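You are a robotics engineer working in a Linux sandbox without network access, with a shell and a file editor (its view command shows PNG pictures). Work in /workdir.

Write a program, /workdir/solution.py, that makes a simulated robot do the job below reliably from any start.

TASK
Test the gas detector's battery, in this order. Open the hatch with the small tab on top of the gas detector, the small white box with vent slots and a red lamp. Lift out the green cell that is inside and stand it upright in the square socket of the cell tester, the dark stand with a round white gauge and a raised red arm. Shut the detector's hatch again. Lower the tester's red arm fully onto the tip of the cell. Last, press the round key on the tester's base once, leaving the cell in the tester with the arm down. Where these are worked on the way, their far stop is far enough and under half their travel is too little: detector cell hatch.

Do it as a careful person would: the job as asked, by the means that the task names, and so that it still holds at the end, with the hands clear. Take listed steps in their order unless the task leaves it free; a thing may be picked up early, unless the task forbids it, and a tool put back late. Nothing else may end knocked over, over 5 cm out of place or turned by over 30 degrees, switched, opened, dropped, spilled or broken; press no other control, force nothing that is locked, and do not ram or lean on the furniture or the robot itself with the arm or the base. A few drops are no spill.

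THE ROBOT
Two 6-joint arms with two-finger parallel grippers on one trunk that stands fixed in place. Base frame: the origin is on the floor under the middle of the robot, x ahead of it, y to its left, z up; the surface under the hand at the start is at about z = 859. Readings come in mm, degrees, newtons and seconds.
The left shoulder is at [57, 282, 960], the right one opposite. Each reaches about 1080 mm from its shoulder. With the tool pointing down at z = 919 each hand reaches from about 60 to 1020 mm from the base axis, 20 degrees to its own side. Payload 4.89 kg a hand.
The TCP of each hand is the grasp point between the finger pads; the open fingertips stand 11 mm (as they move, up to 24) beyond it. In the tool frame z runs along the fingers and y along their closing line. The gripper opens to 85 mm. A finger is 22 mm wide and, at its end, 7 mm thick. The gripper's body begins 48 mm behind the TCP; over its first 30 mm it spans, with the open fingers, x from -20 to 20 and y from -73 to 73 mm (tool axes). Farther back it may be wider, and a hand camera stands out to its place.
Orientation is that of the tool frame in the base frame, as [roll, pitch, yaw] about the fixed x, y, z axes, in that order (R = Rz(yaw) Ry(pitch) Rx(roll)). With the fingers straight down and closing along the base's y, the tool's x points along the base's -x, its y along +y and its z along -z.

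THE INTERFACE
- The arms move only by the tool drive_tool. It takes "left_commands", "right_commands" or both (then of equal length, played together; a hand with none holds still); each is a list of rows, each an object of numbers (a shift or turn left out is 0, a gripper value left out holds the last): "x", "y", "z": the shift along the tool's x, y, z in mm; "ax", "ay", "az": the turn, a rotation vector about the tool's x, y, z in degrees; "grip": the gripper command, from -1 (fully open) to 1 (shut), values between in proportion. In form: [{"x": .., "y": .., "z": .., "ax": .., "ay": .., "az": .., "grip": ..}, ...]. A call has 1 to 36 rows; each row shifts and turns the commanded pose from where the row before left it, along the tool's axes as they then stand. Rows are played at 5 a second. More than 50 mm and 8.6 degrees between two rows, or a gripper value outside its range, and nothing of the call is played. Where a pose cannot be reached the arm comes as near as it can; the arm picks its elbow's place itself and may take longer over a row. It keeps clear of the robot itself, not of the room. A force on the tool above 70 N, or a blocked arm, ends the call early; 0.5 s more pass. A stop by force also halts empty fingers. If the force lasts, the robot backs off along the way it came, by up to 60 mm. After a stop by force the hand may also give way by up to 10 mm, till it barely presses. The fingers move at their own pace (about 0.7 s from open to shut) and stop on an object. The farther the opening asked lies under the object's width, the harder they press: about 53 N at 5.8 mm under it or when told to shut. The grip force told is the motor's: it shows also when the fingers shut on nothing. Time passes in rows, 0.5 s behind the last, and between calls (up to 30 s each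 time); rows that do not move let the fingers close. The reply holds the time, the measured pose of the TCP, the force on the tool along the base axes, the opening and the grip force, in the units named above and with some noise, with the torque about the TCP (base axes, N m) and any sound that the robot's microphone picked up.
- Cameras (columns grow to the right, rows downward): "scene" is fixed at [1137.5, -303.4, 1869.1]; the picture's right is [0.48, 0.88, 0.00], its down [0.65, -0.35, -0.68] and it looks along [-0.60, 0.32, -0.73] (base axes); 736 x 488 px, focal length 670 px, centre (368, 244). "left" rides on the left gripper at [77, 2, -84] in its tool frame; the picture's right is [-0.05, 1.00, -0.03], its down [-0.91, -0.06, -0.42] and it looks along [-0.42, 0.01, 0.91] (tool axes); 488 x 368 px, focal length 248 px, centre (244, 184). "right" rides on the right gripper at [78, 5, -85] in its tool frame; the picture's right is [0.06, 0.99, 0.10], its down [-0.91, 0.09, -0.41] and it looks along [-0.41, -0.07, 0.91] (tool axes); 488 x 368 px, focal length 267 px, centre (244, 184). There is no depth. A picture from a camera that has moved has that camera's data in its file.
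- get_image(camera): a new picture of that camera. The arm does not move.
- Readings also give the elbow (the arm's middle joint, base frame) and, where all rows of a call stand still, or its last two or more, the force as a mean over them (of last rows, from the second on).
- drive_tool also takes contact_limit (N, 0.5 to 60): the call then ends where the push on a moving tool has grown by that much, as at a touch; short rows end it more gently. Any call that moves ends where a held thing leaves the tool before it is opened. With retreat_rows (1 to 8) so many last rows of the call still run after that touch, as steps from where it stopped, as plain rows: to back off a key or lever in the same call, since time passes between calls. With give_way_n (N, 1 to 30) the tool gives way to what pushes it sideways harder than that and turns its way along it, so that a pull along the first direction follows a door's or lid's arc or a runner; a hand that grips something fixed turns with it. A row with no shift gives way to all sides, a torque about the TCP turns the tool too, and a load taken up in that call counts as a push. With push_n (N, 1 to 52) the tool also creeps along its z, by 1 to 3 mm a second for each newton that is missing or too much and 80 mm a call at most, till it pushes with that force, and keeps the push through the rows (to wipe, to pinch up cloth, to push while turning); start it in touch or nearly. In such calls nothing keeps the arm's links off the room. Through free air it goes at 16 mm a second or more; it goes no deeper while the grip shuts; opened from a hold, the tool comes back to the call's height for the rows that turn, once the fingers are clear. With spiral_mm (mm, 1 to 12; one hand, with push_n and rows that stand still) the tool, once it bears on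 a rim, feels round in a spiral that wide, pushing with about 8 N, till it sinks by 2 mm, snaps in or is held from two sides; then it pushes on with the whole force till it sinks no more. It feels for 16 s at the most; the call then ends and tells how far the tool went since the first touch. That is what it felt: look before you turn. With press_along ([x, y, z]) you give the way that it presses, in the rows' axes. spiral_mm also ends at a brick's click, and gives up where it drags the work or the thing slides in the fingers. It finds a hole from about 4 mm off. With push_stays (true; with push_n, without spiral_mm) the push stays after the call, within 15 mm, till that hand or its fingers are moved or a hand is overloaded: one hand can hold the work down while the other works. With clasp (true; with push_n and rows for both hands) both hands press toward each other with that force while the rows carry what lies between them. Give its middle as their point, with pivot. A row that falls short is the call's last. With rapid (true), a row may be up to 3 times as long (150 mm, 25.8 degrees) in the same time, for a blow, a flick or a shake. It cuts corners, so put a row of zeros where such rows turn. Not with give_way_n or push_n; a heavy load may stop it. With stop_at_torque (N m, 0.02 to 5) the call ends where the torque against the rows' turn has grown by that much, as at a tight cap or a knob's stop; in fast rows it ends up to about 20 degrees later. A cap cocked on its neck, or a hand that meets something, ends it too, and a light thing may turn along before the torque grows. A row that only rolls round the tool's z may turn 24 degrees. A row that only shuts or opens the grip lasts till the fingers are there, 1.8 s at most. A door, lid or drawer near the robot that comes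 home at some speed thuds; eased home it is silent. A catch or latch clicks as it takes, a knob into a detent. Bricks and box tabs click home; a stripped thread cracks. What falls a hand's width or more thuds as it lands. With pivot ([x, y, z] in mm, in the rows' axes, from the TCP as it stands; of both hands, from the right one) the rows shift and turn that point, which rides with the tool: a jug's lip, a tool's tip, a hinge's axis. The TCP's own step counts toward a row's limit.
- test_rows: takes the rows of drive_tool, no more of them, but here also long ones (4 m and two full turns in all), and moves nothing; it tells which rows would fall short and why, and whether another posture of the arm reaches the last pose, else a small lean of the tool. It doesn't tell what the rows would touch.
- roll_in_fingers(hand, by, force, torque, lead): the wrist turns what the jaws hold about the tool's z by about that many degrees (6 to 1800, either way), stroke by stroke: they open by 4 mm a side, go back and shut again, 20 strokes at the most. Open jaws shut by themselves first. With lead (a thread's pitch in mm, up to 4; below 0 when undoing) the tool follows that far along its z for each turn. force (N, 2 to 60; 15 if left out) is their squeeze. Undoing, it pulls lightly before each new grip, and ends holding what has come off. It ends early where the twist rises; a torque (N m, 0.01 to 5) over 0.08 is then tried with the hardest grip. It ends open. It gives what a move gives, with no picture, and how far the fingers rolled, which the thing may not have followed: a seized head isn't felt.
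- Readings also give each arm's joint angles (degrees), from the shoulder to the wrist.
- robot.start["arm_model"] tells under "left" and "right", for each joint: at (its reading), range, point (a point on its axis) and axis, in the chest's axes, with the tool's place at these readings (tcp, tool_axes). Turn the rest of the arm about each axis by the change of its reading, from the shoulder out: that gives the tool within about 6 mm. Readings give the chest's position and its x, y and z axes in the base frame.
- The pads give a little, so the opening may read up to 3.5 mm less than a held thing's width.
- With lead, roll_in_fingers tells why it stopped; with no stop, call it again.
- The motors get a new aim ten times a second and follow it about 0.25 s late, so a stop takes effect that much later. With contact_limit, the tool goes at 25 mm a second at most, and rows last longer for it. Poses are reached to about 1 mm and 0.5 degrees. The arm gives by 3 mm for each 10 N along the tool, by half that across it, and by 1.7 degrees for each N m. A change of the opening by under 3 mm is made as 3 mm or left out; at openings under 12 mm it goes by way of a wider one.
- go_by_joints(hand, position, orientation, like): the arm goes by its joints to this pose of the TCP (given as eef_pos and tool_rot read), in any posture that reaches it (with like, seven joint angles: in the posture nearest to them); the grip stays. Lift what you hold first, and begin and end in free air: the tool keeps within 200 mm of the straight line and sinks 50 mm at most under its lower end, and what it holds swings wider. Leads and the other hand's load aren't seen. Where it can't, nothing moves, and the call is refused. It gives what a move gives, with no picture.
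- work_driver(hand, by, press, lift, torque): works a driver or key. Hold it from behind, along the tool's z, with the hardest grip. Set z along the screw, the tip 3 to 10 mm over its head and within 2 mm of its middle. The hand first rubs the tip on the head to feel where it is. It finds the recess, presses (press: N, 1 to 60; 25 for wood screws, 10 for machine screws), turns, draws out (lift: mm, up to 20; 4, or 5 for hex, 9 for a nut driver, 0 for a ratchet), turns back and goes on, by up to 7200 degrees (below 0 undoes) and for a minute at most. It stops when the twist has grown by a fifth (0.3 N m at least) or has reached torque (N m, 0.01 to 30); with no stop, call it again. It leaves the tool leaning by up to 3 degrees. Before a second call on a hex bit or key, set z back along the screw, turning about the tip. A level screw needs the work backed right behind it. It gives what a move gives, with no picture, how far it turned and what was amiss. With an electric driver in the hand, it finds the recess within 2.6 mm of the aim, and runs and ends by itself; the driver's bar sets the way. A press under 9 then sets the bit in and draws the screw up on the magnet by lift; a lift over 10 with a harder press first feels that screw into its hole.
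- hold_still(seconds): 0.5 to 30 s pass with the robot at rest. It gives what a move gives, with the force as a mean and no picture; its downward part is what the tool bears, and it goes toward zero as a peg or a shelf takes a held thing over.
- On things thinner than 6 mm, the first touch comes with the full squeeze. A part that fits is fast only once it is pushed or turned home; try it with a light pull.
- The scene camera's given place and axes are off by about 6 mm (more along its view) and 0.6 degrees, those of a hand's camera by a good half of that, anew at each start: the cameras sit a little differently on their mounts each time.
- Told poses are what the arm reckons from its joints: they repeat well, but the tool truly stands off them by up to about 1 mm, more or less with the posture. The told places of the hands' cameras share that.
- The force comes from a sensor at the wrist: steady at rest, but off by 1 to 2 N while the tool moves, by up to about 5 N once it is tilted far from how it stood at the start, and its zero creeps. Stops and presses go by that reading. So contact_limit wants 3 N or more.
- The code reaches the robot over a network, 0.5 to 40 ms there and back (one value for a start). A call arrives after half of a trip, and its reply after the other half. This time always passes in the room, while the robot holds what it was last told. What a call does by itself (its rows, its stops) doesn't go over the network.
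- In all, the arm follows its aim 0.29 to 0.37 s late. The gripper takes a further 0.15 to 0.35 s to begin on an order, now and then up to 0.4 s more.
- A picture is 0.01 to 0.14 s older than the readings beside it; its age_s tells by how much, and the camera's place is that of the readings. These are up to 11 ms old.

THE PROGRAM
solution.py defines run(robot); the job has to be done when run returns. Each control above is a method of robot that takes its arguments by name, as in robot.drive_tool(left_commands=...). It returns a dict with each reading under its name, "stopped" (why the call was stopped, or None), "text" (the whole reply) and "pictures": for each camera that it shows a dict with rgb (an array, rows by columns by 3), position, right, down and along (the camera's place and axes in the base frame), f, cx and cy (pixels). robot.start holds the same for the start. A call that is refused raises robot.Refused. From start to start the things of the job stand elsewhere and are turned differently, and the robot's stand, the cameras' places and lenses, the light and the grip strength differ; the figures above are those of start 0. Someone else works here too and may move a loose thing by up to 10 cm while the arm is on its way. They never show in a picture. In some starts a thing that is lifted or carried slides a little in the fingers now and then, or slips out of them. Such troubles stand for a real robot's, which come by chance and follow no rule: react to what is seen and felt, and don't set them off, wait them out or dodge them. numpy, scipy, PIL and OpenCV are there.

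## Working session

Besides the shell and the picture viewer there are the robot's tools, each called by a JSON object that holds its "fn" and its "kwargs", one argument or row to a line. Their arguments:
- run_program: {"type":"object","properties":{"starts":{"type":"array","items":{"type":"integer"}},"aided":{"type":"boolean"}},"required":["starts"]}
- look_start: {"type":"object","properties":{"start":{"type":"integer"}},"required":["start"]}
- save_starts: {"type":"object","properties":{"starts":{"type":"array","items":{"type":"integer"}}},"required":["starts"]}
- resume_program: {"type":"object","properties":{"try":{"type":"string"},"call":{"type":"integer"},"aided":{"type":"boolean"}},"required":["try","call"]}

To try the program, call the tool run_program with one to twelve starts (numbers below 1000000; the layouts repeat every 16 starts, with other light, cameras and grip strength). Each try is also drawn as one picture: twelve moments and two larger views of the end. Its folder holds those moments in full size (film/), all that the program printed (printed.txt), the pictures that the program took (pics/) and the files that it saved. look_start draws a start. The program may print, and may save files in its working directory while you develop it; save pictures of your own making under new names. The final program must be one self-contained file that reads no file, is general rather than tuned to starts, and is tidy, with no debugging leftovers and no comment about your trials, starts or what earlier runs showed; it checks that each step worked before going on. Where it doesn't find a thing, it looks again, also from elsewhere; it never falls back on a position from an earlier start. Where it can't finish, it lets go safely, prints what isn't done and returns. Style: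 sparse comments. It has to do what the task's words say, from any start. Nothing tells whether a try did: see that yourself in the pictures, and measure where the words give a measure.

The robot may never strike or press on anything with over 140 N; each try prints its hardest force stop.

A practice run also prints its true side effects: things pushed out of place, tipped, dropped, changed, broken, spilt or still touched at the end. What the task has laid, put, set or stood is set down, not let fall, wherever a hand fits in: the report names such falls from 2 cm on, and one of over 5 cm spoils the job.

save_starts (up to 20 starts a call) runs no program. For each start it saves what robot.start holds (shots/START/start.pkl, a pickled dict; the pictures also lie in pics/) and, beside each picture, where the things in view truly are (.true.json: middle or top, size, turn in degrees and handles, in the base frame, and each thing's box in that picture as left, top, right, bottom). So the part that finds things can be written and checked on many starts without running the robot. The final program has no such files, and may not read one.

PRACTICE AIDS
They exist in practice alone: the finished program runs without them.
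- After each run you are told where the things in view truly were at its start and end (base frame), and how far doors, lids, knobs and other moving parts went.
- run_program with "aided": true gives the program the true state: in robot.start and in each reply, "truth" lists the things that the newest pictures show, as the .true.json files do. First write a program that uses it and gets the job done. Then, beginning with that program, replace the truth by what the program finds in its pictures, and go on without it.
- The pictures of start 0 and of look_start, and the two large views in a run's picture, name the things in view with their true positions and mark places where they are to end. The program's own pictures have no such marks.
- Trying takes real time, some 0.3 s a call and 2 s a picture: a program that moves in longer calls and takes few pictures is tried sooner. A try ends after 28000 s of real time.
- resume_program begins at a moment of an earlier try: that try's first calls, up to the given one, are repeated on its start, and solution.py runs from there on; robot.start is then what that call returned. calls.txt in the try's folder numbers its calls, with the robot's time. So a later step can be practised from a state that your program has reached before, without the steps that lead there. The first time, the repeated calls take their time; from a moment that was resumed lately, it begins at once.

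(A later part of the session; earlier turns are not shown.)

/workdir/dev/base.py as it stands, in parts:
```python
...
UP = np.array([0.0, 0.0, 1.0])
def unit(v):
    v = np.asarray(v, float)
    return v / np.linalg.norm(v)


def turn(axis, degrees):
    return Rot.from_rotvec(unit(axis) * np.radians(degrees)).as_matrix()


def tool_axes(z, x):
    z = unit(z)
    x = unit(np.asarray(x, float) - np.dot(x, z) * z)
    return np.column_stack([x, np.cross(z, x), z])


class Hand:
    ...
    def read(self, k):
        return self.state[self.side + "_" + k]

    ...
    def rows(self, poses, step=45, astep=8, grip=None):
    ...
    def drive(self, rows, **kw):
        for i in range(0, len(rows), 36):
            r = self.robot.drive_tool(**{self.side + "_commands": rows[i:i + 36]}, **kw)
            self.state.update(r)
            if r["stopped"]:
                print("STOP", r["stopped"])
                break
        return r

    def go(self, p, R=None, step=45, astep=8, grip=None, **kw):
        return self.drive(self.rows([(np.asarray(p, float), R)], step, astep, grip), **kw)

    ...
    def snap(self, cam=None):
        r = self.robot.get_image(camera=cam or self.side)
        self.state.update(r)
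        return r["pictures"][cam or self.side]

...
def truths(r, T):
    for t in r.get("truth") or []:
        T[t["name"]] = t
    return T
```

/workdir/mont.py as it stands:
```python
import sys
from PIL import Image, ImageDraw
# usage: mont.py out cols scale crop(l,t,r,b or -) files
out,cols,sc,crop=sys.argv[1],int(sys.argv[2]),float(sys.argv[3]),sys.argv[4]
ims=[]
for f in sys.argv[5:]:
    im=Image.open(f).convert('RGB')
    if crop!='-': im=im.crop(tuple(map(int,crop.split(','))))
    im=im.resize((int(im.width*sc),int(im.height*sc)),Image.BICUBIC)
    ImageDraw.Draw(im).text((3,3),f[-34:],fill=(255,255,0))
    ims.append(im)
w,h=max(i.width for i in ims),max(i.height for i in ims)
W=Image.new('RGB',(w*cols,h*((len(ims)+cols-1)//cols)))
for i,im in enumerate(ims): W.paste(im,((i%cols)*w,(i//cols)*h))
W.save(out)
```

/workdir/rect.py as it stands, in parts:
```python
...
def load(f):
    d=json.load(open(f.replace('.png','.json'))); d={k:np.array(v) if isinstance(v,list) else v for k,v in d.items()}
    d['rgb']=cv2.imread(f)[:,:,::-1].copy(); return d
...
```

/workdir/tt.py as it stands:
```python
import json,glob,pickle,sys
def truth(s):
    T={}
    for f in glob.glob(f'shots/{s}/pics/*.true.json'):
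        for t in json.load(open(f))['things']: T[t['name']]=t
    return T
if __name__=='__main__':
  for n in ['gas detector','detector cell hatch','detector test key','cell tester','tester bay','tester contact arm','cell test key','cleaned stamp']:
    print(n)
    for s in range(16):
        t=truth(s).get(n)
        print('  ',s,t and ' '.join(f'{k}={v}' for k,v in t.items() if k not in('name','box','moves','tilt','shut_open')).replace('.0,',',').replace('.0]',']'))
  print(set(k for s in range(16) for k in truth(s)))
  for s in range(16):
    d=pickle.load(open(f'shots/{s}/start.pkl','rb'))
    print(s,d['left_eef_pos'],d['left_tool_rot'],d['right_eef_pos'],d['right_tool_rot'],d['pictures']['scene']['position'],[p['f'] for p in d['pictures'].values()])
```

{"fn": "run_program", "kwargs": {
  "starts": [4],
  "aided": true
}}

```text
start 4: the program ran to its end; ended at 31 s after 31 calls; force stops 0; side effects: detector is still touched; picture: runs/005_start4/film.png
truly, at the start (base frame, mm): detector cell hatch middle [427.0, 141.0, 978.0], turned to -0.0 degrees (shut 0.0, open 130.0); tester bay top [446.0, -27.0, 914.0], turned -70.0 degrees; tester contact arm middle [430.0, 16.0, 992.0], turned to 120.0 degrees (shut 0.0, open 120.0); cell test key middle [464.0, -76.0, 918.0], slid to -0.0 (shut 0.0, open 3.0); detector test key middle [438.0, 204.0, 991.0], slid to -0.0 (shut 0.0, open 3.0); gas detector middle [434.0, 181.0, 943.0], turned -100.0 degrees; cell tester middle [478.0, -37.0, 949.0], turned -70.0 degrees; cleaned stamp middle [554.0, 148.0, 935.0], turned -92.0 degrees; ink pad middle [644.0, 242.0, 906.0], turned -85.0 degrees; changeover card middle [582.0, 40.0, 900.0], turned -84.0 degrees
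truly, at the end (base frame, mm): detector cell hatch middle [427.0, 142.0, 1000.0], turned to 43.2 degrees (shut 0.0, open 130.0); rechargeable cell middle [429.0, 150.0, 957.0], turned 80.0 degrees; tester bay top [446.0, -27.0, 914.0], turned -70.0 degrees; tester contact arm middle [430.0, 16.0, 992.0], turned to 120.0 degrees (shut 0.0, open 120.0); cell test key middle [464.0, -76.0, 918.0], slid to -0.0 (shut 0.0, open 3.0); gas detector middle [434.0, 181.0, 943.0], turned -100.0 degrees; detector test key middle [438.0, 204.0, 991.0], slid to -0.0 (shut 0.0, open 3.0); cleaned stamp middle [554.0, 148.0, 935.0], turned -92.0 degrees; cell tester middle [478.0, -37.0, 949.0], turned -70.0 degrees; ink pad middle [644.0, 242.0, 906.0], turned -85.0 degrees; changeover card middle [582.0, 40.0, 900.0], turned -84.0 degrees
truly, parts that move: detector cell hatch turns from 0 (shut) to 130 (open) degrees: -0 at the start, -0 to 43.3 on the way, 43.2 at the end; tester contact arm turns from 0 (shut) to 120 (open) degrees: 120 at the start, 120 to 120 on the way, 120 at the end; cell test key slides from 0 (shut) to 3 (open) mm: -0 at the start, -0 to -0 on the way, -0 at the end; detector test key slides from 0 (shut) to 3 (open) mm: -0 at the start, -0 to -0 on the way, -0 at the end
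w': -70.0, 'tilt': 0, 'foot_top_z': [900.0, 999.0]}, {'name': 'cleaned stamp', 'centre': [554.0, 148.0, 935.0], 'size': [56.0, 29.0, 71.0], 'yaw': -92.0, 'tilt': 0, 'foot_top_z': [900.0, 971.0]}, {'name': 'ink pad', 'centre': [644.0, 242.0, 906.0], 'size': [101.0, 67.0, 12.0], 'yaw': -85.0, 'tilt': 0, 'foot_top_z': [900.0, 912.0]}, {'name': 'changeover card', 'centre': [582.0, 40.0, 900.0], 'size': [110.0, 77.0, 1.0], 'yaw': -84.0, 'tilt': 0, 'foot_top_z': [900.0, 900.0]}], 'pictures': {}}
hold left t 9.8 p [441.7 224.9 944. ] rot [-179.6, -65.0, -100.2] F [3.5 2.4 2.1] M [0.13, 0.14, -0.43] w 52.4 45.8
down right t 15.7 p [ 421.4  105.  1000.6] rot [180.0, 15.0, -99.9] F [0.7 0.2 0.4] M [-0.04, 0.09, 0.04] w 36.4 0.1
grip right t 17.6 p [ 421.4  105.  1000.6] rot [180.0, 15.0, -99.9] F [-1.1  0.2  0.4] M [0.05, -0.15, -0.12] w 20.9 45.7
gripped right t 17.6 p [ 421.4  105.  1000.6] rot [180.0, 15.0, -99.9] F [-1.1  0.2  0.4] M [0.05, -0.15, -0.12] w 20.9 45.7
    L [5.8 1.  1.4] [0.18, 0.44, -0.05]    0.0 [[434.0, 181.0, 943.0], -100.0, 0]
[]
2 right t 18.5 p [ 421.   106.2 1001.6] rot [179.9, 13.5, -100.2] F [-0.9 -2.7  0.2] M [0.22, 0.01, 0.16] w 20.9 45.4
    L [3.9 3.4 2.3] [-0.02, 0.08, -0.45]    0.1 [[434.0, 182.0, 944.0], -100.0, 0]
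[]
4 right t 19.4 p [ 420.9  107.  1003.1] rot [-180.0, 10.8, -100.2] F [ 1.3 -2.3 -1.9] M [0.22, 0.03, -0.03] w 20.9 45.8
    L [2.1 2.9 3.3] [-0.22, 0.09, -0.47]    0.1 [[434.0, 182.0, 944.0], -100.0, 1]
[]
8 right t 20.5 p [ 421.2  107.9 1008.2] rot [-179.9, 6.2, -99.9] F [ 1.6 -1.5 -3.3] M [-0.25, 0.02, -0.19] w 20.9 45.5
    L [2.6 3.2 3.8] [-0.09, 0.16, -0.3]    5.3 [[434.0, 181.0, 944.0], -100.0, 0]
[]
15 right t 21.8 p [ 421.4  111.4 1016.1] rot [-179.8, 0.2, -100.1] F [ 1.  -2.1 -4.5] M [-0.29, 0.0, -0.06] w 20.9 45.3
    L [1.9 3.6 4.6] [-0.01, 0.04, -0.41]    12.4 [[434.0, 182.0, 944.0], -100.0, 1]
[]
30 right t 23.7 p [ 423.3  119.7 1030.7] rot [-180.0, -15.0, -99.9] F [-0.3 -0.8 -4. ] M [-0.05, -0.07, 0.0] w 20.9 45.5
    L [3.1 1.6 3.7] [-0.03, 0.12, -0.41]    27.9 [[434.0, 181.0, 944.0], -100.0, 0]
[]
45 right t 25.6 p [ 425.1  132.  1041.8] rot [-180.0, -29.8, -100.1] F [-0.7 -2.  -0.4] M [0.0, -0.33, 0.13] w 20.9 46.0
    L [3.5 2.4 2. ] [0.19, 0.27, -0.51]    43.2 [[434.0, 181.0, 944.0], -100.0, 0]
released right t 27.3 p [ 425.6  132.1 1041.9] rot [179.9, -29.7, -99.9] F [-1.1 -0.7  0.7] M [0.17, -0.11, 0.07] w 36.0 0.1
    L [3.5 2.8 2.3] [0.19, 0.16, -0.4]    43.2 [[434.0, 181.0, 943.0], -100.0, 0]
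```

```bash
cd /workdir; head -2 runs/005_start4/printed.txt | sed "s/'truth'.*//" | cut -c1-1300; ls runs/005_start4/pics/*.png | xargs -n1 basename | tr '\n' ' '; cd runs/005_start4/pics; python3 /workdir/mont.py /workdir/pics/a.png 3 1 - $(ls *left.png | tail -3) $(ls *right.png | tail -3); python3 /workdir/mont.py /workdir/pics/b.png 1 2.5 250,50,700,400 $(ls *scene.png | tail -1)
```

```text
{'stopped': None, 'text': 'every row is in reach', 'every row is in reach': '', 
{'stopped': None, 'text': 'left hand would fall short: row 2, 3 (row 2: the arm would meet the other arm; short by 21.0 mm and 0.0 degrees; no clear posture reaches the last pose from here)', 'left hand would fall short': 'row 2, 3 (row 2: the arm would meet the other arm; short by 21.0 mm and 0.0 degrees; no clear posture reaches the last pose from here)', 
000_left.png 000_right.png 000_scene.png 005_left.png 009_left.png 011_right.png 014_right.png 016_scene.png 018_scene.png 020_scene.png 022_scene.png 024_scene.png 026_scene.png 028_scene.png 032_scene.png 033_right.png 034_left.png 
```

View /workdir/pics/a.png

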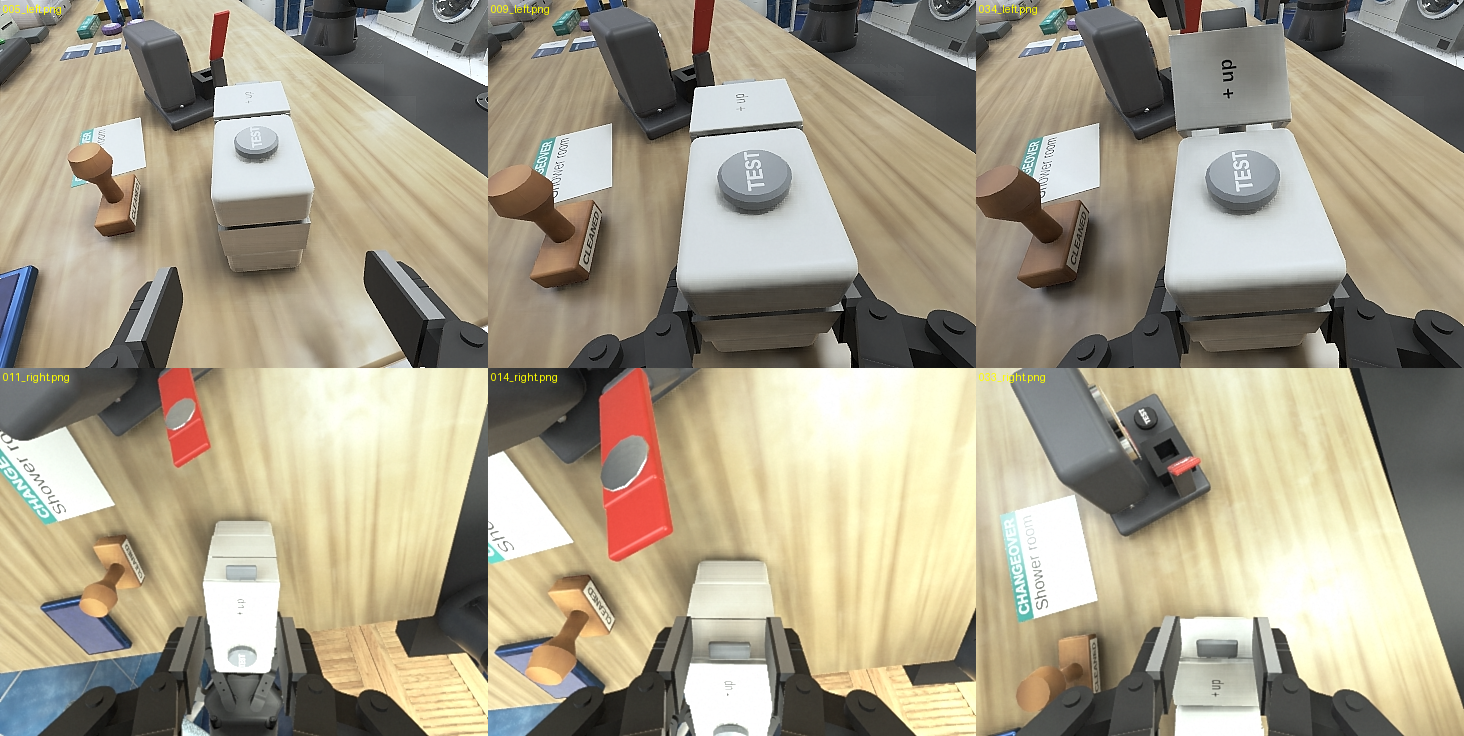

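View /workdir/pics/b.png

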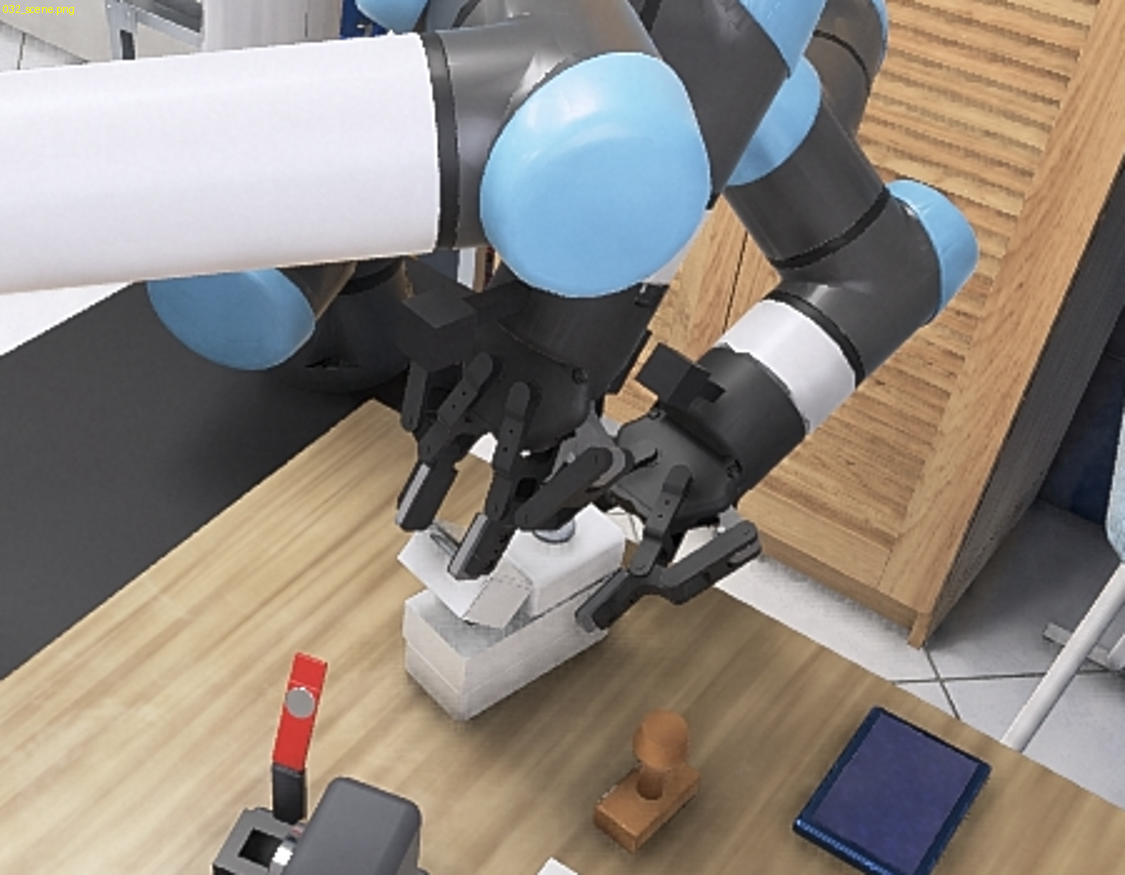

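```bash
cd /workdir; cat > dev/e4.py <<'E'

def grip_for(w):
    return float(np.clip(1 - 2 * w / 85.0, -1, 1))

def lean(d, a):
    a = np.radians(a)
    return tool_axes(-np.sin(a) * d - np.cos(a) * UP, np.cos(a) * d - np.sin(a) * UP)

def run(robot):
    st = dict(robot.start)
    T = truths(st, {})
    L, H = Hand(robot, "left", st), Hand(robot, "right", st)
    det, tes = T["gas detector"], T["cell tester"]
    s = det["size"][0] / 110
    A = turn(UP, det["yaw"])
    O = np.array(det["centre"][:2] + [det["foot_top_z"][0]])
    W = lambda *p: O + A @ (s * np.array(p, float))
    ex, ey = A[:, 0], A[:, 1]
    def show(tag, r={}):
        H.snap(); truths(st, T)
        c = T.get("rechargeable cell", {})
        print(tag, H.F, H.read("width"), [(k, r[k]) for k in r if k not in robot.start and "allow" not in k], T["detector cell hatch"]["now"], T["tester contact arm"]["now"], c.get("centre"), c.get("tilt"))
    R = lean(-ex, 65) @ turn(UP, 180)
    p = W(-42, 0, 42)
    L.go(p - 60 * R[:, 2] + 100 * UP, R)
    L.go(p - 60 * R[:, 2], R)
    L.go(p, R, contact_limit=5)
    L.drive([{"grip": 1}] * 3)
    piv = W(12, 0, 84)
    def tab(th, al):
        R = lean(ex, al)
        sg = 1 if al < 90 else -1
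        C = W(55, 0, 80) + 2 * ex - 5 * np.tan(np.radians((45 if al < 90 else 135) - al)) * UP
        p = C + sg * 11 * R[:, 0] - 24 * R[:, 2]
        Q = turn(-ey, th)
        return piv + Q @ (p - piv), Q @ R
    def stage(a, b, al):
        p, R = tab(a, al)
        out = turn(-ey, a) @ ex
        H.go(p + 15 * out + 10 * UP, R, grip=grip_for(36))
        H.go(p, R, contact_limit=5)
        H.drive([{"grip": 1}] * 2)
        r = H.drive(H.rows([tab(t, al) for t in np.linspace(a, b, 13)[1:]]))
        show("turned", r)
        H.drive([{"grip": grip_for(36)}] * 2)
        H.go(H.p + 15 * turn(-ey, b) @ ex + 10 * UP)
    p, R = tab(0, 15)
    H.go(p + 80 * UP, R, grip=grip_for(36))
    stage(0, 52, 15); stage(50, 93, 70); stage(92, 129, 125)
    L.snap()
    R = lean(ex, 25)
    G = W(30, 0, 80) - 9 * UP
    p = G - 18 * R[:, 2]
    H.go(p + 60 * UP + 30 * ex, R, grip=grip_for(28))
    H.snap(); H.snap("scene")
    H.go(p - 30 * R[:, 2], R)
    H.snap()
    show("at cell", H.go(p, R, contact_limit=5)); H.snap("scene")
    print(T["rechargeable cell"], H.p - p)
    show("grip", H.drive([{"grip": 1}] * 2))
    show("lift", H.go(p + 8 * UP, R, step=4))
    show("lift", H.go(p + 34 * UP, R, step=6))
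    show("lift", H.go(p + 100 * UP + 30 * ex, R, step=20))
    B = turn(UP, tes["yaw"]); tx, ty = B[:, 0], B[:, 1]
    OT = np.array(tes["centre"][:2] + [tes["foot_top_z"][0]])
    V = lambda *p: OT + B @ (s * np.array(p, float))
    R = lean(-ty, 25)
    p = np.array(T["tester bay"]["top"]) + (50 * s - 9) * UP - 18 * R[:, 2]
    H.go(p + 110 * UP, R); H.snap()
    H.go(p + 35 * UP, R); H.snap(); H.snap("scene"); L.snap()
    show("in", H.go(p - 3 * UP, R, contact_limit=6)); print(H.p - p)
    H.drive([{"grip": grip_for(26)}] * 2)
    show("out", H.go(p + 110 * UP, R))
    p, R = tab(128, 125)
    H.go(p + 50 * UP, R)
    stage(128, 91, 125); stage(92, 49, 70); stage(50, -2, 15)
    show("shut", H.go(H.p + 80 * UP))
    R = lean(-ty, 15)
    def armp(a, r=48):
        a = np.radians(a)
        d = np.cos(a) * tx + np.sin(a) * UP; n = -np.sin(a) * tx + np.cos(a) * UP
        return V(-50, -26, 66.4) + r * s * d + 2 * n - 7 * tx - 24 * R[:, 2]
    H.go(armp(135) + 50 * UP, R, grip=1)
    H.go(armp(135), R, contact_limit=5)
    for a in (135, 105, 75, 45):
        show(a - 30, H.drive(H.rows([(armp(t), R) for t in np.linspace(a, a - 30, 5)[1:]])))
    show("down", H.go(armp(-8), R, step=2, contact_limit=5)); print(H.p - armp(0))
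    show("up", H.go(H.p + 50 * UP, R))
    R = lean(unit(tx - ty), 28)
    p = V(31, -26, 20.5) - 9 * R[:, 0] - 24 * R[:, 2]
    H.go(p + 90 * UP, R); H.go(p + 10 * UP, R); H.snap()
    r = H.drive(H.rows([(p - 8 * UP, R)], step=1.5) + [dict(zip("xyz", R.T @ (10 * UP)))], contact_limit=12, retreat_rows=1)
    show("key", r); print(H.p - p)
    L.drive([{"grip": -1}] * 2); L.go(L.p - 50 * L.R[:, 2]); L.go(L.p + 100 * UP)
    show("end", H.go(p + 120 * UP, R))
E
cat dev/base.py dev/e4.py > solution.py
```

```text
(no output)
```

{"fn": "run_program", "kwargs": {
  "starts": [4],
  "aided": true
}}

```text
start 4: the program ran to its end; ended at 125 s after 102 calls; force stops 0; side effects: none; picture: runs/006_start4/film.png
truly, at the start (base frame, mm): detector cell hatch middle [427.0, 141.0, 978.0], turned to -0.0 degrees (shut 0.0, open 130.0); tester bay top [446.0, -27.0, 914.0], turned -70.0 degrees; tester contact arm middle [430.0, 16.0, 992.0], turned to 120.0 degrees (shut 0.0, open 120.0); cell test key middle [464.0, -76.0, 918.0], slid to -0.0 (shut 0.0, open 3.0); detector test key middle [438.0, 204.0, 991.0], slid to -0.0 (shut 0.0, open 3.0); gas detector middle [434.0, 181.0, 943.0], turned -100.0 degrees; cell tester middle [478.0, -37.0, 949.0], turned -70.0 degrees; cleaned stamp middle [554.0, 148.0, 935.0], turned -92.0 degrees; ink pad middle [644.0, 242.0, 906.0], turned -85.0 degrees; changeover card middle [582.0, 40.0, 900.0], turned -84.0 degrees
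truly, at the end (base frame, mm): detector cell hatch middle [427.0, 142.0, 978.0], turned to -0.0 degrees (shut 0.0, open 130.0); rechargeable cell middle [429.0, 151.0, 957.0], turned 80.0 degrees; tester bay top [446.0, -27.0, 914.0], turned -70.0 degrees; tester contact arm middle [444.0, -21.0, 970.0], turned to -0.0 degrees (shut 0.0, open 120.0); cell test key middle [464.0, -76.0, 918.0], slid to -0.0 (shut 0.0, open 3.0); detector test key middle [438.0, 205.0, 991.0], slid to -0.0 (shut 0.0, open 3.0); cell tester middle [478.0, -37.0, 949.0], turned -70.0 degrees; gas detector middle [434.0, 183.0, 943.0], turned -100.0 degrees; cleaned stamp middle [554.0, 148.0, 935.0], turned -92.0 degrees; changeover card middle [582.0, 40.0, 900.0], turned -84.0 degrees; ink pad middle [644.0, 242.0, 906.0], turned -85.0 degrees; door key card middle [642.0, -372.0, 900.0], turned -85.0 degrees; door key card middle [712.0, -370.0, 900.0], turned -87.0 degrees; cell charger middle [882.0, -102.0, 920.0], turned -87.0 degrees
truly, parts that move: detector cell hatch turns from 0 (shut) to 130 (open) degrees: -0 at the start, -0 to 130 on the way, -0 at the end; tester contact arm turns from 0 (shut) to 120 (open) degrees: 120 at the start, -0 to 120 on the way, -0 at the end; cell test key slides from 0 (shut) to 3 (open) mm: -0 at the start, -0 to 3.1 on the way, -0 at the end; detector test key slides from 0 (shut) to 3 (open) mm: -0 at the start, -0 to -0 on the way, -0 at the end; charger contact bar turns from 0 (shut) to 110 (open) degrees: -0 at the start, -0 to -0 on the way, -0 at the end
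along as the tool got
at cell [ 0.9 -0.3 -0.1] 27.5 [('stopped in row 1 (right hand)', "the force on the tool changed by as much as was asked; the commanded pose now lies on the row's line, as far along as the tool got")] 96.2 120.0 [429.0, 152.0, 957.0] 0
{'name': 'rechargeable cell', 'centre': [429.0, 152.0, 957.0], 'size': [15.0, 15.0, 53.0], 'yaw': 80.0, 'tilt': 0, 'foot_top_z': [931.0, 984.0]} [ -1.33279766 -13.02128841  26.8500962 ]
grip [ 1.  -0.2 -0.3] 0.0 [('left_mean force', [3.08, 2.0, 2.41]), ('right_mean force', [1.02, -0.23, -0.09])] 96.6 120.0 [429.0, 152.0, 957.0] 0
lift [-0.7 -4.  14.2] 0.0 [] 96.6 120.0 [429.0, 154.0, 958.0] 3
lift [ 0.3 -0.3 -0.3] 0.0 [] 99.7 120.0 [429.0, 151.0, 957.0] 0
lift [ 0.7  0.  -0.1] 0.0 [] 100.3 120.0 [429.0, 151.0, 957.0] 0
in [ 0.5  0.3 -0.1] 0.0 [] 100.3 120.0 [429.0, 151.0, 957.0] 0
[-1.05163728 -0.79820875 -3.08626744]
out [ 0.4  0.1 -0.9] 25.9 [] 100.3 120.0 [429.0, 151.0, 957.0] 0
turned [ 1.   0.2 -0.1] 0.0 [] 80.9 120.0 [429.0, 151.0, 957.0] 0
turned [1.1 2.6 0. ] 20.9 [] 39.0 120.0 [429.0, 150.0, 957.0] 0
turned [-1.3 -2.3 15.6] 0.0 [('heard', 'click')] -0.0 120.0 [429.0, 151.0, 957.0] 0
shut [ 0.8 -0.3 -0.3] 36.0 [] -0.0 120.0 [429.0, 151.0, 957.0] 0
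105 [ 0.4  0.2 -0.1] 0.0 [] -0.0 98.3 [429.0, 151.0, 957.0] 0
75 [ 0.4  0.4 -0.2] 0.0 [] -0.0 72.0 [429.0, 151.0, 957.0] 0
45 [0.5 0.4 0.7] 0.0 [] -0.0 44.4 [429.0, 151.0, 957.0] 0
15 [ 0.5  0.1 -0.2] 0.0 [] -0.0 13.5 [429.0, 151.0, 957.0] 0
STOP stopped in row 9 (right hand): the force on the tool changed by as much as was asked; the commanded pose now lies on the row's line, as far along as the tool got
down [ 1.3 -0.3  1.1] 0.0 [('heard', 'click'), ('stopped in row 9 (right hand)', "the force on the tool changed by as much as was asked; the commanded pose now lies on the row's line, as far along as the tool got")] -0.0 -0.0 [429.0, 151.0, 957.0] 0
[-0.81112368  0.27858101  1.69959835]
up [ 0.8  0.  -0.6] 0.0 [] -0.0 -0.0 [429.0, 151.0, 957.0] 0
STOP stopped in row 14 (right hand): the force on the tool changed by as much as was asked; the commanded pose now lies on the row's line, as far along as the tool got
key [1.3 0.8 2.3] 0.0 [('heard', 'click'), ('stopped in row 14 (right hand)', "the force on the tool changed by as much as was asked; the commanded pose now lies on the row's line, as far along as the tool got")] -0.0 -0.0 [429.0, 151.0, 957.0] 0
[ 0.16141819  0.16097001 -2.24780448]
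end [ 0.9 -0.2 -0.3] 0.0 [] -0.0 -0.0 [429.0, 151.0, 957.0] 0
```

```bash
cd /workdir; head -6 runs/006_start4/printed.txt | cut -c1-250; cd runs/006_start4/pics; ls *.png | tr '\n' ' '; python3 /workdir/mont.py /workdir/pics/a.png 3 1 - $(ls *left.png *right.png | sed -n 3,11p)
```

```text
turned [-0.3 -1.9 -1.4] 20.9 [] 52.1 120.0 None None
turned [-1.8 -2.8  1.7] 20.9 [] 94.7 120.0 [429.0, 150.0, 957.0] 0
turned [-1.7 -1.5  6.2] 20.9 [] 130.0 120.0 [429.0, 150.0, 957.0] 0
STOP stopped in row 1 (right hand): the force on the tool changed by as much as was asked; the commanded pose now lies on the row's line, as far along as the tool got
at cell [ 0.9 -0.3 -0.1] 27.5 [('stopped in row 1 (right hand)', "the force on the tool changed by as much as was asked; the commanded pose now lies on the row's line, as far along as the tool got")] 96.2 120.0 [429.0, 152.0, 957.0] 0
{'name': 'rechargeable cell', 'centre': [429.0, 152.0, 957.0], 'size': [15.0, 15.0, 53.0], 'yaw': 80.0, 'tilt': 0, 'foot_top_z': [931.0, 984.0]} [ -1.33279766 -13.02128841  26.8500962 ]
000_left.png 000_right.png 000_scene.png 013_right.png 021_right.png 030_right.png 034_left.png 036_right.png 037_scene.png 039_right.png 041_right.png 042_scene.png 044_right.png 046_right.png 048_right.png 051_right.png 053_right.png 055_right.png 056_scene.png 057_left.png 059_right.png 063_right.png 070_right.png 079_right.png 088_right.png 093_right.png 098_right.png 100_right.png 102_right.png 105_right.png 107_right.png 109_right.png 113_right.png 115_right.png 121_right.png 
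```

View /workdir/pics/a.png

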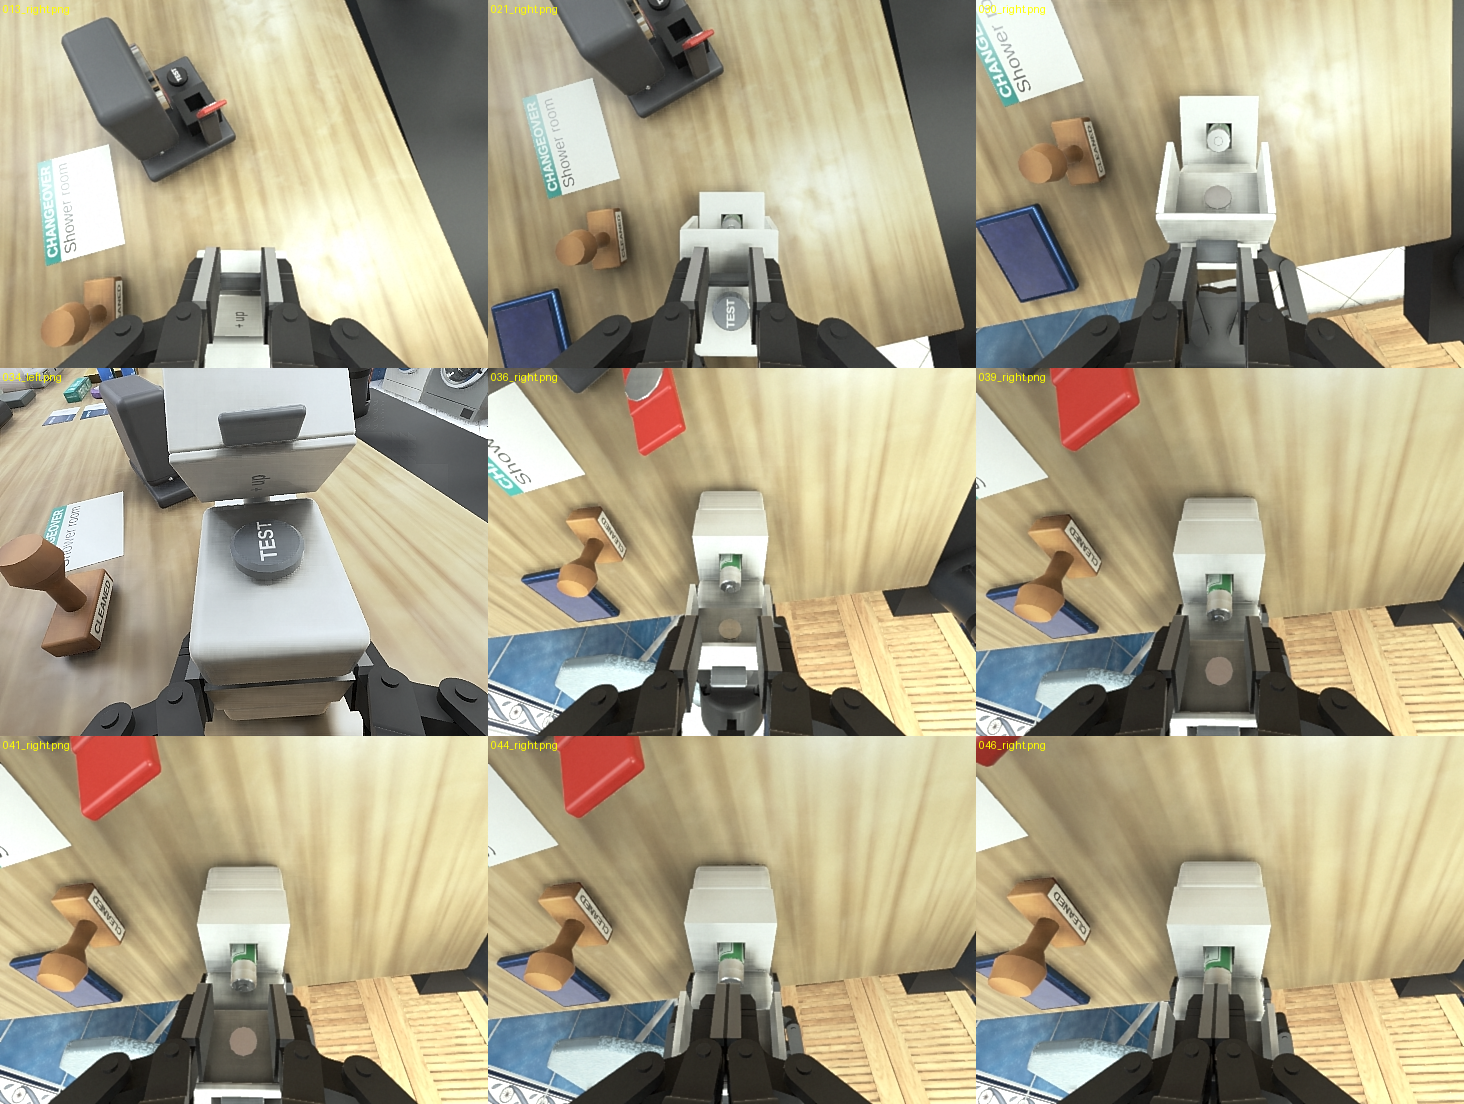

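```bash
cd /workdir; python3 - <<'E'
s=open('dev/e4.py').read()
s=s.replace("    H.go(p + 60 * UP + 30 * ex, R, grip=grip_for(28))","    H.go(H.p + 25 * UP); H.go(p + 90 * UP + 30 * ex, R, grip=grip_for(26))")
s=s.replace('[(k, r[k]) for k in r if k not in robot.start and "allow" not in k]','[(k, str(r[k])[:20]) for k in r if k not in robot.start and "allow" not in k and "mean" not in k]')
open('dev/e4.py','w').write(s)
s=open('dev/base.py').read()
s=s.replace('print("STOP", r["stopped"])','print("STOP", r["stopped"][:70])')
open('dev/base.py','w').write(s)
E
cat dev/base.py dev/e4.py > solution.py
```

```text
(no output)
```

{"fn": "run_program", "kwargs": {
  "starts": [4,9],
  "aided": true
}}

```text
start 4: the program ran to its end; ended at 126 s after 103 calls; force stops 0; side effects: none; picture: runs/007_start4/film.png
truly, at the start (base frame, mm): detector cell hatch middle [427.0, 141.0, 978.0], turned to -0.0 degrees (shut 0.0, open 130.0); tester bay top [446.0, -27.0, 914.0], turned -70.0 degrees; tester contact arm middle [430.0, 16.0, 992.0], turned to 120.0 degrees (shut 0.0, open 120.0); cell test key middle [464.0, -76.0, 918.0], slid to -0.0 (shut 0.0, open 3.0); detector test key middle [438.0, 204.0, 991.0], slid to -0.0 (shut 0.0, open 3.0); gas detector middle [434.0, 181.0, 943.0], turned -100.0 degrees; cell tester middle [478.0, -37.0, 949.0], turned -70.0 degrees; cleaned stamp middle [554.0, 148.0, 935.0], turned -92.0 degrees; ink pad middle [644.0, 242.0, 906.0], turned -85.0 degrees; changeover card middle [582.0, 40.0, 900.0], turned -84.0 degrees
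truly, at the end (base frame, mm): detector cell hatch middle [427.0, 141.0, 980.0], turned to 4.4 degrees (shut 0.0, open 130.0); rechargeable cell middle [446.0, -27.0, 941.0], turned 19.0 degrees; tester bay top [446.0, -27.0, 914.0], turned -70.0 degrees; tester contact arm middle [444.0, -21.0, 970.0], turned to -0.0 degrees (shut 0.0, open 120.0); cell test key middle [464.0, -76.0, 918.0], slid to -0.0 (shut 0.0, open 3.0); detector test key middle [438.0, 204.0, 991.0], slid to -0.0 (shut 0.0, open 3.0); cell tester middle [478.0, -37.0, 949.0], turned -70.0 degrees; gas detector middle [434.0, 181.0, 943.0], turned -100.0 degrees; cleaned stamp middle [554.0, 148.0, 935.0], turned -92.0 degrees; changeover card middle [582.0, 40.0, 900.0], turned -84.0 degrees; ink pad middle [644.0, 242.0, 906.0], turned -85.0 degrees; door key card middle [642.0, -372.0, 900.0], turned -85.0 degrees; door key card middle [712.0, -370.0, 900.0], turned -87.0 degrees; cell charger middle [882.0, -102.0, 920.0], turned -87.0 degrees
truly, parts that move: detector cell hatch turns from 0 (shut) to 130 (open) degrees: -0 at the start, -0 to 130 on the way, 4.4 at the end; tester contact arm turns from 0 (shut) to 120 (open) degrees: 120 at the start, -0 to 120 on the way, -0 at the end; cell test key slides from 0 (shut) to 3 (open) mm: -0 at the start, -0 to -0 on the way, -0 at the end; detector test key slides from 0 (shut) to 3 (open) mm: -0 at the start, -0 to -0 on the way, -0 at the end; charger contact bar turns from 0 (shut) to 110 (open) degrees: -0 at the start, -0 to -0 on the way, -0 at the end
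turned [-2.9  0.   0.3] 20.9 [] 52.4 120.0 None None
turned [-1.  -2.  -1.6] 20.9 [] 93.7 120.0 [429.0, 150.0, 957.0] 0
turned [-2.  -3.1  1.6] 20.9 [] 130.0 120.0 [429.0, 151.0, 957.0] 0
at cell [ 0.9 -0.2  0.3] 25.6 [] 130.0 120.0 [428.0, 150.0, 957.0] 0
{'name': 'rechargeable cell', 'centre': [428.0, 150.0, 957.0], 'size': [15.0, 15.0, 53.0], 'yaw': 80.0, 'tilt': 0, 'foot_top_z': [931.0, 984.0]} [ 0.46720234  0.17871159 -0.2499038 ]
grip [ 0.9 -0.1  0.1] 14.8 [] 130.0 120.0 [429.0, 150.0, 957.0] 1
lift [ 0.9  0.2 -0.7] 14.8 [] 130.0 120.0 [428.0, 149.0, 965.0] 1
lift [ 1.1  0.1 -1.1] 14.8 [] 130.0 120.0 [428.0, 151.0, 992.0] 1
lift [ 0.5 -0.2 -0.2] 14.8 [] 130.0 120.0 [423.0, 120.0, 1058.0] 1
STOP stopped in row 1 (right hand): the force on the tool changed by as muc
in [0.2 0.  0.2] 14.8 [('stopped in row 1 (right hand)', 'the force on the too')] 130.0 120.0 [446.0, -27.0, 941.0] 1
[-0.35163728  0.20179125  0.31373256]
out [-0.1  0.3 -0.7] 26.5 [] 130.0 120.0 [446.0, -27.0, 941.0] 0
turned [1.  4.5 0.7] 20.9 [] 94.1 120.0 [446.0, -27.0, 941.0] 0
turned [-1.1  2.8  0.1] 20.9 [] 51.3 120.0 [446.0, -27.0, 941.0] 0
turned [-1.1 -3.   5.1] 20.9 [] 3.0 120.0 [446.0, -27.0, 941.0] 0
shut [ 0.4 -0.4 -0.1] 35.6 [] 4.4 120.0 [446.0, -27.0, 941.0] 0
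105 [ 0.   0.2 -0.5] 0.0 [] 4.4 98.4 [446.0, -27.0, 941.0] 0
75 [0.5 0.4 0.4] 0.0 [] 4.4 72.2 [446.0, -27.0, 941.0] 0
45 [ 0.5 -0.1 -0.2] 0.0 [] 4.4 45.0 [446.0, -27.0, 941.0] 0
15 [ 0.5 -0.1  0. ] 0.0 [] 4.4 12.4 [446.0, -27.0, 941.0] 0
STOP stopped in row 8 (right hand): the force on the tool changed by as muc
down [0.7 0.2 0.8] 0.0 [('heard', 'click'), ('stopped in row 8 (right hand)', 'the force on the too')] 4.4 -0.0 [446.0, -27.0, 941.0] 0
[0.18887632 0.47858101 2.09959835]
up [ 0.7 -0.2 -0.6] 0.0 [] 4.4 -0.0 [446.0, -27.0, 941.0] 0
key [ 1.   0.2 -0.3] 0.0 [('heard', 'click')] 4.4 -0.0 [446.0, -27.0, 941.0] 0
[-0.53858181 -0.23902999  1.35219552]
end [ 1.1  0.4 -0.3] 0.0 [] 4.4 -0.0 [446.0, -27.0, 941.0] 0

start 9: the program ran to its end; ended at 133 s after 103 calls; force stops 0; side effects: none; picture: runs/007_start9/film.png
truly, at the start (base frame, mm): detector cell hatch middle [483.0, 42.0, 846.0], turned to -0.0 degrees (shut 0.0, open 130.0); tester bay top [494.0, -108.0, 789.0], turned -102.0 degrees; tester contact arm middle [502.0, -68.0, 859.0], turned to 120.0 degrees (shut 0.0, open 120.0); cell test key middle [484.0, -153.0, 793.0], slid to -0.0 (shut 0.0, open 3.0); detector test key middle [476.0, 98.0, 858.0], slid to -0.0 (shut 0.0, open 3.0); gas detector middle [478.0, 78.0, 816.0], turned -82.0 degrees; cell tester middle [513.0, -130.0, 821.0], turned -102.0 degrees; cleaned stamp middle [592.0, 31.0, 808.0], turned -96.0 degrees; ink pad middle [682.0, 110.0, 782.0], turned -89.0 degrees; door key card middle [578.0, -435.0, 777.0], turned -93.0 degrees; changeover card middle [611.0, -66.0, 777.0], turned -88.0 degrees; door key card middle [638.0, -438.0, 777.0], turned -89.0 degrees; wrapped lavender soap middle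 [575.0, -531.0, 784.0], turned -91.0 degrees; door key card middle [705.0, -440.0, 777.0], turned -91.0 degrees
truly, at the end (base frame, mm): detector cell hatch middle [483.0, 42.0, 846.0], turned to -0.0 degrees (shut 0.0, open 130.0); rechargeable cell middle [388.0, -73.0, 783.0], turned -91.0 degrees; tester bay top [495.0, -107.0, 789.0], turned -103.0 degrees; tester contact arm middle [496.0, -102.0, 839.0], turned to -0.0 degrees (shut 0.0, open 120.0); cell test key middle [485.0, -153.0, 793.0], slid to -0.0 (shut 0.0, open 3.0); detector test key middle [475.0, 98.0, 858.0], slid to -0.0 (shut 0.0, open 3.0); cell tester middle [514.0, -130.0, 821.0], turned -103.0 degrees; gas detector middle [478.0, 78.0, 816.0], turned -82.0 degrees; cleaned stamp middle [592.0, 31.0, 808.0], turned -96.0 degrees; changeover card middle [611.0, -66.0, 777.0], turned -88.0 degrees; ink pad middle [682.0, 110.0, 782.0], turned -89.0 degrees; charger contact bar middle [879.0, -212.0, 842.0], turned to -0.0 degrees (shut 0.0, open 110.0); cell charger middle [882.0, -212.0, 795.0], turned -91.0 degrees
truly, parts that move: detector cell hatch turns from 0 (shut) to 130 (open) degrees: -0 at the start, -0 to 127.5 on the way, -0 at the end; tester contact arm turns from 0 (shut) to 120 (open) degrees: 120 at the start, -0 to 120 on the way, -0 at the end; cell test key slides from 0 (shut) to 3 (open) mm: -0 at the start, -0 to 2.8 on the way, -0 at the end; detector test key slides from 0 (shut) to 3 (open) mm: -0 at the start, -0 to -0 on the way, -0 at the end; charger contact bar turns from 0 (shut) to 110 (open) degrees: -0 at the start, -0 to -0 on the way, -0 at the end
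turned [ 3.4  3.3 -4. ] 18.8 [] 50.3 120.0 None None
turned [ 1.6  0.9 -2.9] 18.8 [] 91.6 120.0 [482.0, 51.0, 829.0] 1
turned [ 1.9 -1.6  1. ] 18.8 [] 127.3 120.0 [482.0, 51.0, 828.0] 0
at cell [-1.4 -1.   0.1] 26.4 [] 127.5 120.0 [482.0, 50.0, 828.0] 0
{'name': 'rechargeable cell', 'centre': [482.0, 50.0, 828.0], 'size': [13.0, 13.0, 47.0], 'yaw': 98.0, 'tilt': 0, 'foot_top_z': [804.0, 852.0]} [-0.06820662 -0.14937305 -0.02263108]
grip [-1.5 -1.1  0.6] 13.2 [] 127.5 120.0 [482.0, 50.0, 828.0] 1
lift [-1.1 -0.7 -0.7] 13.2 [] 127.5 120.0 [482.0, 50.0, 836.0] 1
lift [-2.  -0.9 -0.4] 13.2 [] 127.5 120.0 [482.0, 50.0, 863.0] 0
lift [-1.5 -0.8 -1. ] 13.2 [] 127.5 120.0 [486.0, 20.0, 928.0] 0
STOP stopped in row 1 (right hand): the force on the tool changed by as muc
in [ 1.5 -0.4  1.2] 13.2 [('stopped in row 1 (right hand)', 'the force on the too')] 127.5 120.0 [495.0, -108.0, 835.0] 1
[-0.1591053   0.11838901 22.66827802]
out [ 0.8 -0.2 -0.2] 25.6 [] 127.5 120.0 [388.0, -73.0, 783.0] 90
turned [-1.4 -0.4 -0.4] 18.8 [] 91.8 120.0 [388.0, -73.0, 783.0] 90
turned [-1.4  0.4  0.7] 18.8 [] 48.8 120.0 [388.0, -73.0, 783.0] 90
turned [-3.3 -4.6  5. ] 18.8 [] 1.5 120.0 [388.0, -73.0, 783.0] 90
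shut [-1.4 -0.5  0.1] 35.6 [] -0.0 120.0 [388.0, -73.0, 783.0] 90
105 [0.7 0.  0.3] 0.0 [] -0.0 99.3 [388.0, -73.0, 783.0] 90
75 [ 0.7 -0.2  0.4] 0.0 [] -0.0 77.4 [388.0, -73.0, 783.0] 90
45 [ 0.4 -0.4  0.5] 0.0 [] -0.0 45.6 [388.0, -73.0, 783.0] 90
15 [ 0.6 -0.4  0.3] 0.0 [] -0.0 14.0 [388.0, -73.0, 783.0] 90
STOP stopped in row 9 (right hand): the force on the tool changed by as muc
down [ 1.  -0.8  1.5] 0.0 [('heard', 'click'), ('stopped in row 9 (right hand)', 'the force on the too')] -0.0 -0.0 [388.0, -73.0, 783.0] 90
[0.14462169 1.06798236 1.04323471]
up [ 0.9 -0.4  0.2] 0.0 [] -0.0 -0.0 [388.0, -73.0, 783.0] 90
STOP stopped in row 14 (right hand): the force on the tool changed by as mu
key [-0.7 -1.3  2. ] 0.0 [('heard', 'click'), ('stopped in row 14 (right hand)', 'the force on the too')] -0.0 -0.0 [388.0, -73.0, 783.0] 90
[ 0.53360545  0.33988397 -2.41144084]
end [-0.3 -1.6 -0.2] 0.0 [] -0.0 -0.0 [388.0, -73.0, 783.0] 90
```

{"fn": "save_starts", "kwargs": {
  "starts": [16,17,18,19,20,21,22,23,24,25,26,27,28,29,30,31,32,48,1000,500004]
}}

```text
shots/16: start.pkl, pics/000_scene.true.json, pics/000_right.true.json, pics/000_left.true.json
shots/17: start.pkl, pics/000_scene.true.json, pics/000_right.true.json, pics/000_left.true.json
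shots/18: start.pkl, pics/000_scene.true.json, pics/000_right.true.json, pics/000_left.true.json
shots/19: start.pkl, pics/000_scene.true.json, pics/000_right.true.json, pics/000_left.true.json
shots/20: start.pkl, pics/000_scene.true.json, pics/000_right.true.json, pics/000_left.true.json
shots/21: start.pkl, pics/000_scene.true.json, pics/000_right.true.json, pics/000_left.true.json
shots/22: start.pkl, pics/000_scene.true.json, pics/000_right.true.json, pics/000_left.true.json
shots/23: start.pkl, pics/000_scene.true.json, pics/000_right.true.json, pics/000_left.true.json
shots/24: start.pkl, pics/000_scene.true.json, pics/000_right.true.json, pics/000_left.true.json
shots/25: start.pkl, pics/000_scene.true.json, pics/000_right.true.json, pics/000_left.true.json
shots/26: start.pkl, pics/000_scene.true.json, pics/000_right.true.json, pics/000_left.true.json
shots/27: start.pkl, pics/000_scene.true.json, pics/000_right.true.json, pics/000_left.true.json
shots/28: start.pkl, pics/000_scene.true.json, pics/000_right.true.json, pics/000_left.true.json
shots/29: start.pkl, pics/000_scene.true.json, pics/000_right.true.json, pics/000_left.true.json
shots/30: start.pkl, pics/000_scene.true.json, pics/000_right.true.json, pics/000_left.true.json
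shots/31: start.pkl, pics/000_scene.true.json, pics/000_right.true.json, pics/000_left.true.json
shots/32: start.pkl, pics/000_scene.true.json, pics/000_right.true.json, pics/000_left.true.json
shots/48: start.pkl, pics/000_scene.true.json, pics/000_right.true.json, pics/000_left.true.json
shots/1000: start.pkl, pics/000_scene.true.json, pics/000_right.true.json, pics/000_left.true.json
shots/500004: start.pkl, pics/000_scene.true.json, pics/000_right.true.json, pics/000_left.true.json
```

```bash
cd /workdir; python3 mont.py pics/a.png 3 0.68 - shots/{8,9,10,11,12,13,14,15,16}/pics/000_scene.png; python3 -c "
from tt import *
for s in (0,16,32,48,4,20,500004,8,24,1000,7,23,13,29):
    T=truth(s); d=pickle.load(open(f'shots/{s}/start.pkl','rb'))
    print(s,[(T[n]['centre'],T[n]['size'][0],T[n]['yaw']) for n in ('gas detector','cell tester') if n in T],T.get('detector cell hatch',{}).get('now'),d['left_eef_pos'],d['pictures']['scene']['position'])
"
```

```text
0 [([453.0, 114.0, 903.0], 116.0, -44.0), ([622.0, -61.0, 909.0], 118.0, -54.0)] -0.0 [563.1, 274.7, 1147.0] [1137.5 -303.4 1869.1]
16 [([453.0, 114.0, 903.0], 116.0, -44.0), ([622.0, -61.0, 909.0], 118.0, -54.0)] -0.0 [502.8, 248.4, 1229.9] [ 827.3 -318.7 1597.3]
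32 [([453.0, 114.0, 903.0], 116.0, -44.0), ([622.0, -61.0, 909.0], 118.0, -54.0)] -0.0 [509.6, 232.9, 1227.4] [ 718.1 -459.1 1542. ]
48 [([453.0, 114.0, 903.0], 116.0, -44.0), ([622.0, -61.0, 909.0], 118.0, -54.0)] -0.0 [518.3, 213.0, 1188.0] [ 816.2 -377.7 1541.2]
4 [([434.0, 181.0, 943.0], 115.0, -100.0), ([478.0, -37.0, 949.0], 117.0, -70.0)] -0.0 [489.1, 273.4, 1221.1] [ 743.1 -289.2 1563.3]
20 [([434.0, 181.0, 943.0], 115.0, -100.0), ([478.0, -36.0, 949.0], 117.0, -70.0)] -0.0 [471.0, 304.3, 1218.3] [ 691.1 -193.3 1666.7]
500004 [([434.0, 181.0, 943.0], 115.0, -100.0), ([478.0, -37.0, 949.0], 117.0, -70.0)] -0.0 [511.1, 230.6, 1204.5] [  19.9  306.6 1670.1]
8 [([396.0, 52.0, 798.0], 104.0, -94.0)] -0.0 [601.8, 200.0, 1035.8] [ 283.5 -768.4 1431.4]
24 [([396.0, 52.0, 798.0], 104.0, -94.0)] -0.0 [650.1, 187.7, 1035.5] [ 355.7  424.7 1588.5]
1000 [([396.0, 52.0, 798.0], 104.0, -94.0), ([446.0, -145.0, 803.0], 106.0, -97.0)] -0.0 [605.0, 103.1, 1055.2] [ 168.2  529.2 1325.2]
7 [([779.0, -85.0, 1023.0], 117.0, -100.0)] -0.0 [357.2, 152.3, 1271.0] [ 289.4  407.4 1752.9]
23 [([779.0, -85.0, 1023.0], 117.0, -100.0)] -0.0 [338.7, 189.6, 1339.4] [ 830.  -521.7 1662.3]
13 [([407.0, -14.0, 836.0], 104.0, -82.0)] -0.0 [628.4, 324.1, 1138.8] [ 193.  -413.7 1598.9]
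29 [([373.0, 165.0, 831.0], 102.0, -105.0), ([407.0, -14.0, 836.0], 104.0, -82.0)] -0.0 [496.6, 259.9, 1113.0] [ 211.8 -628.1 1368. ]
```

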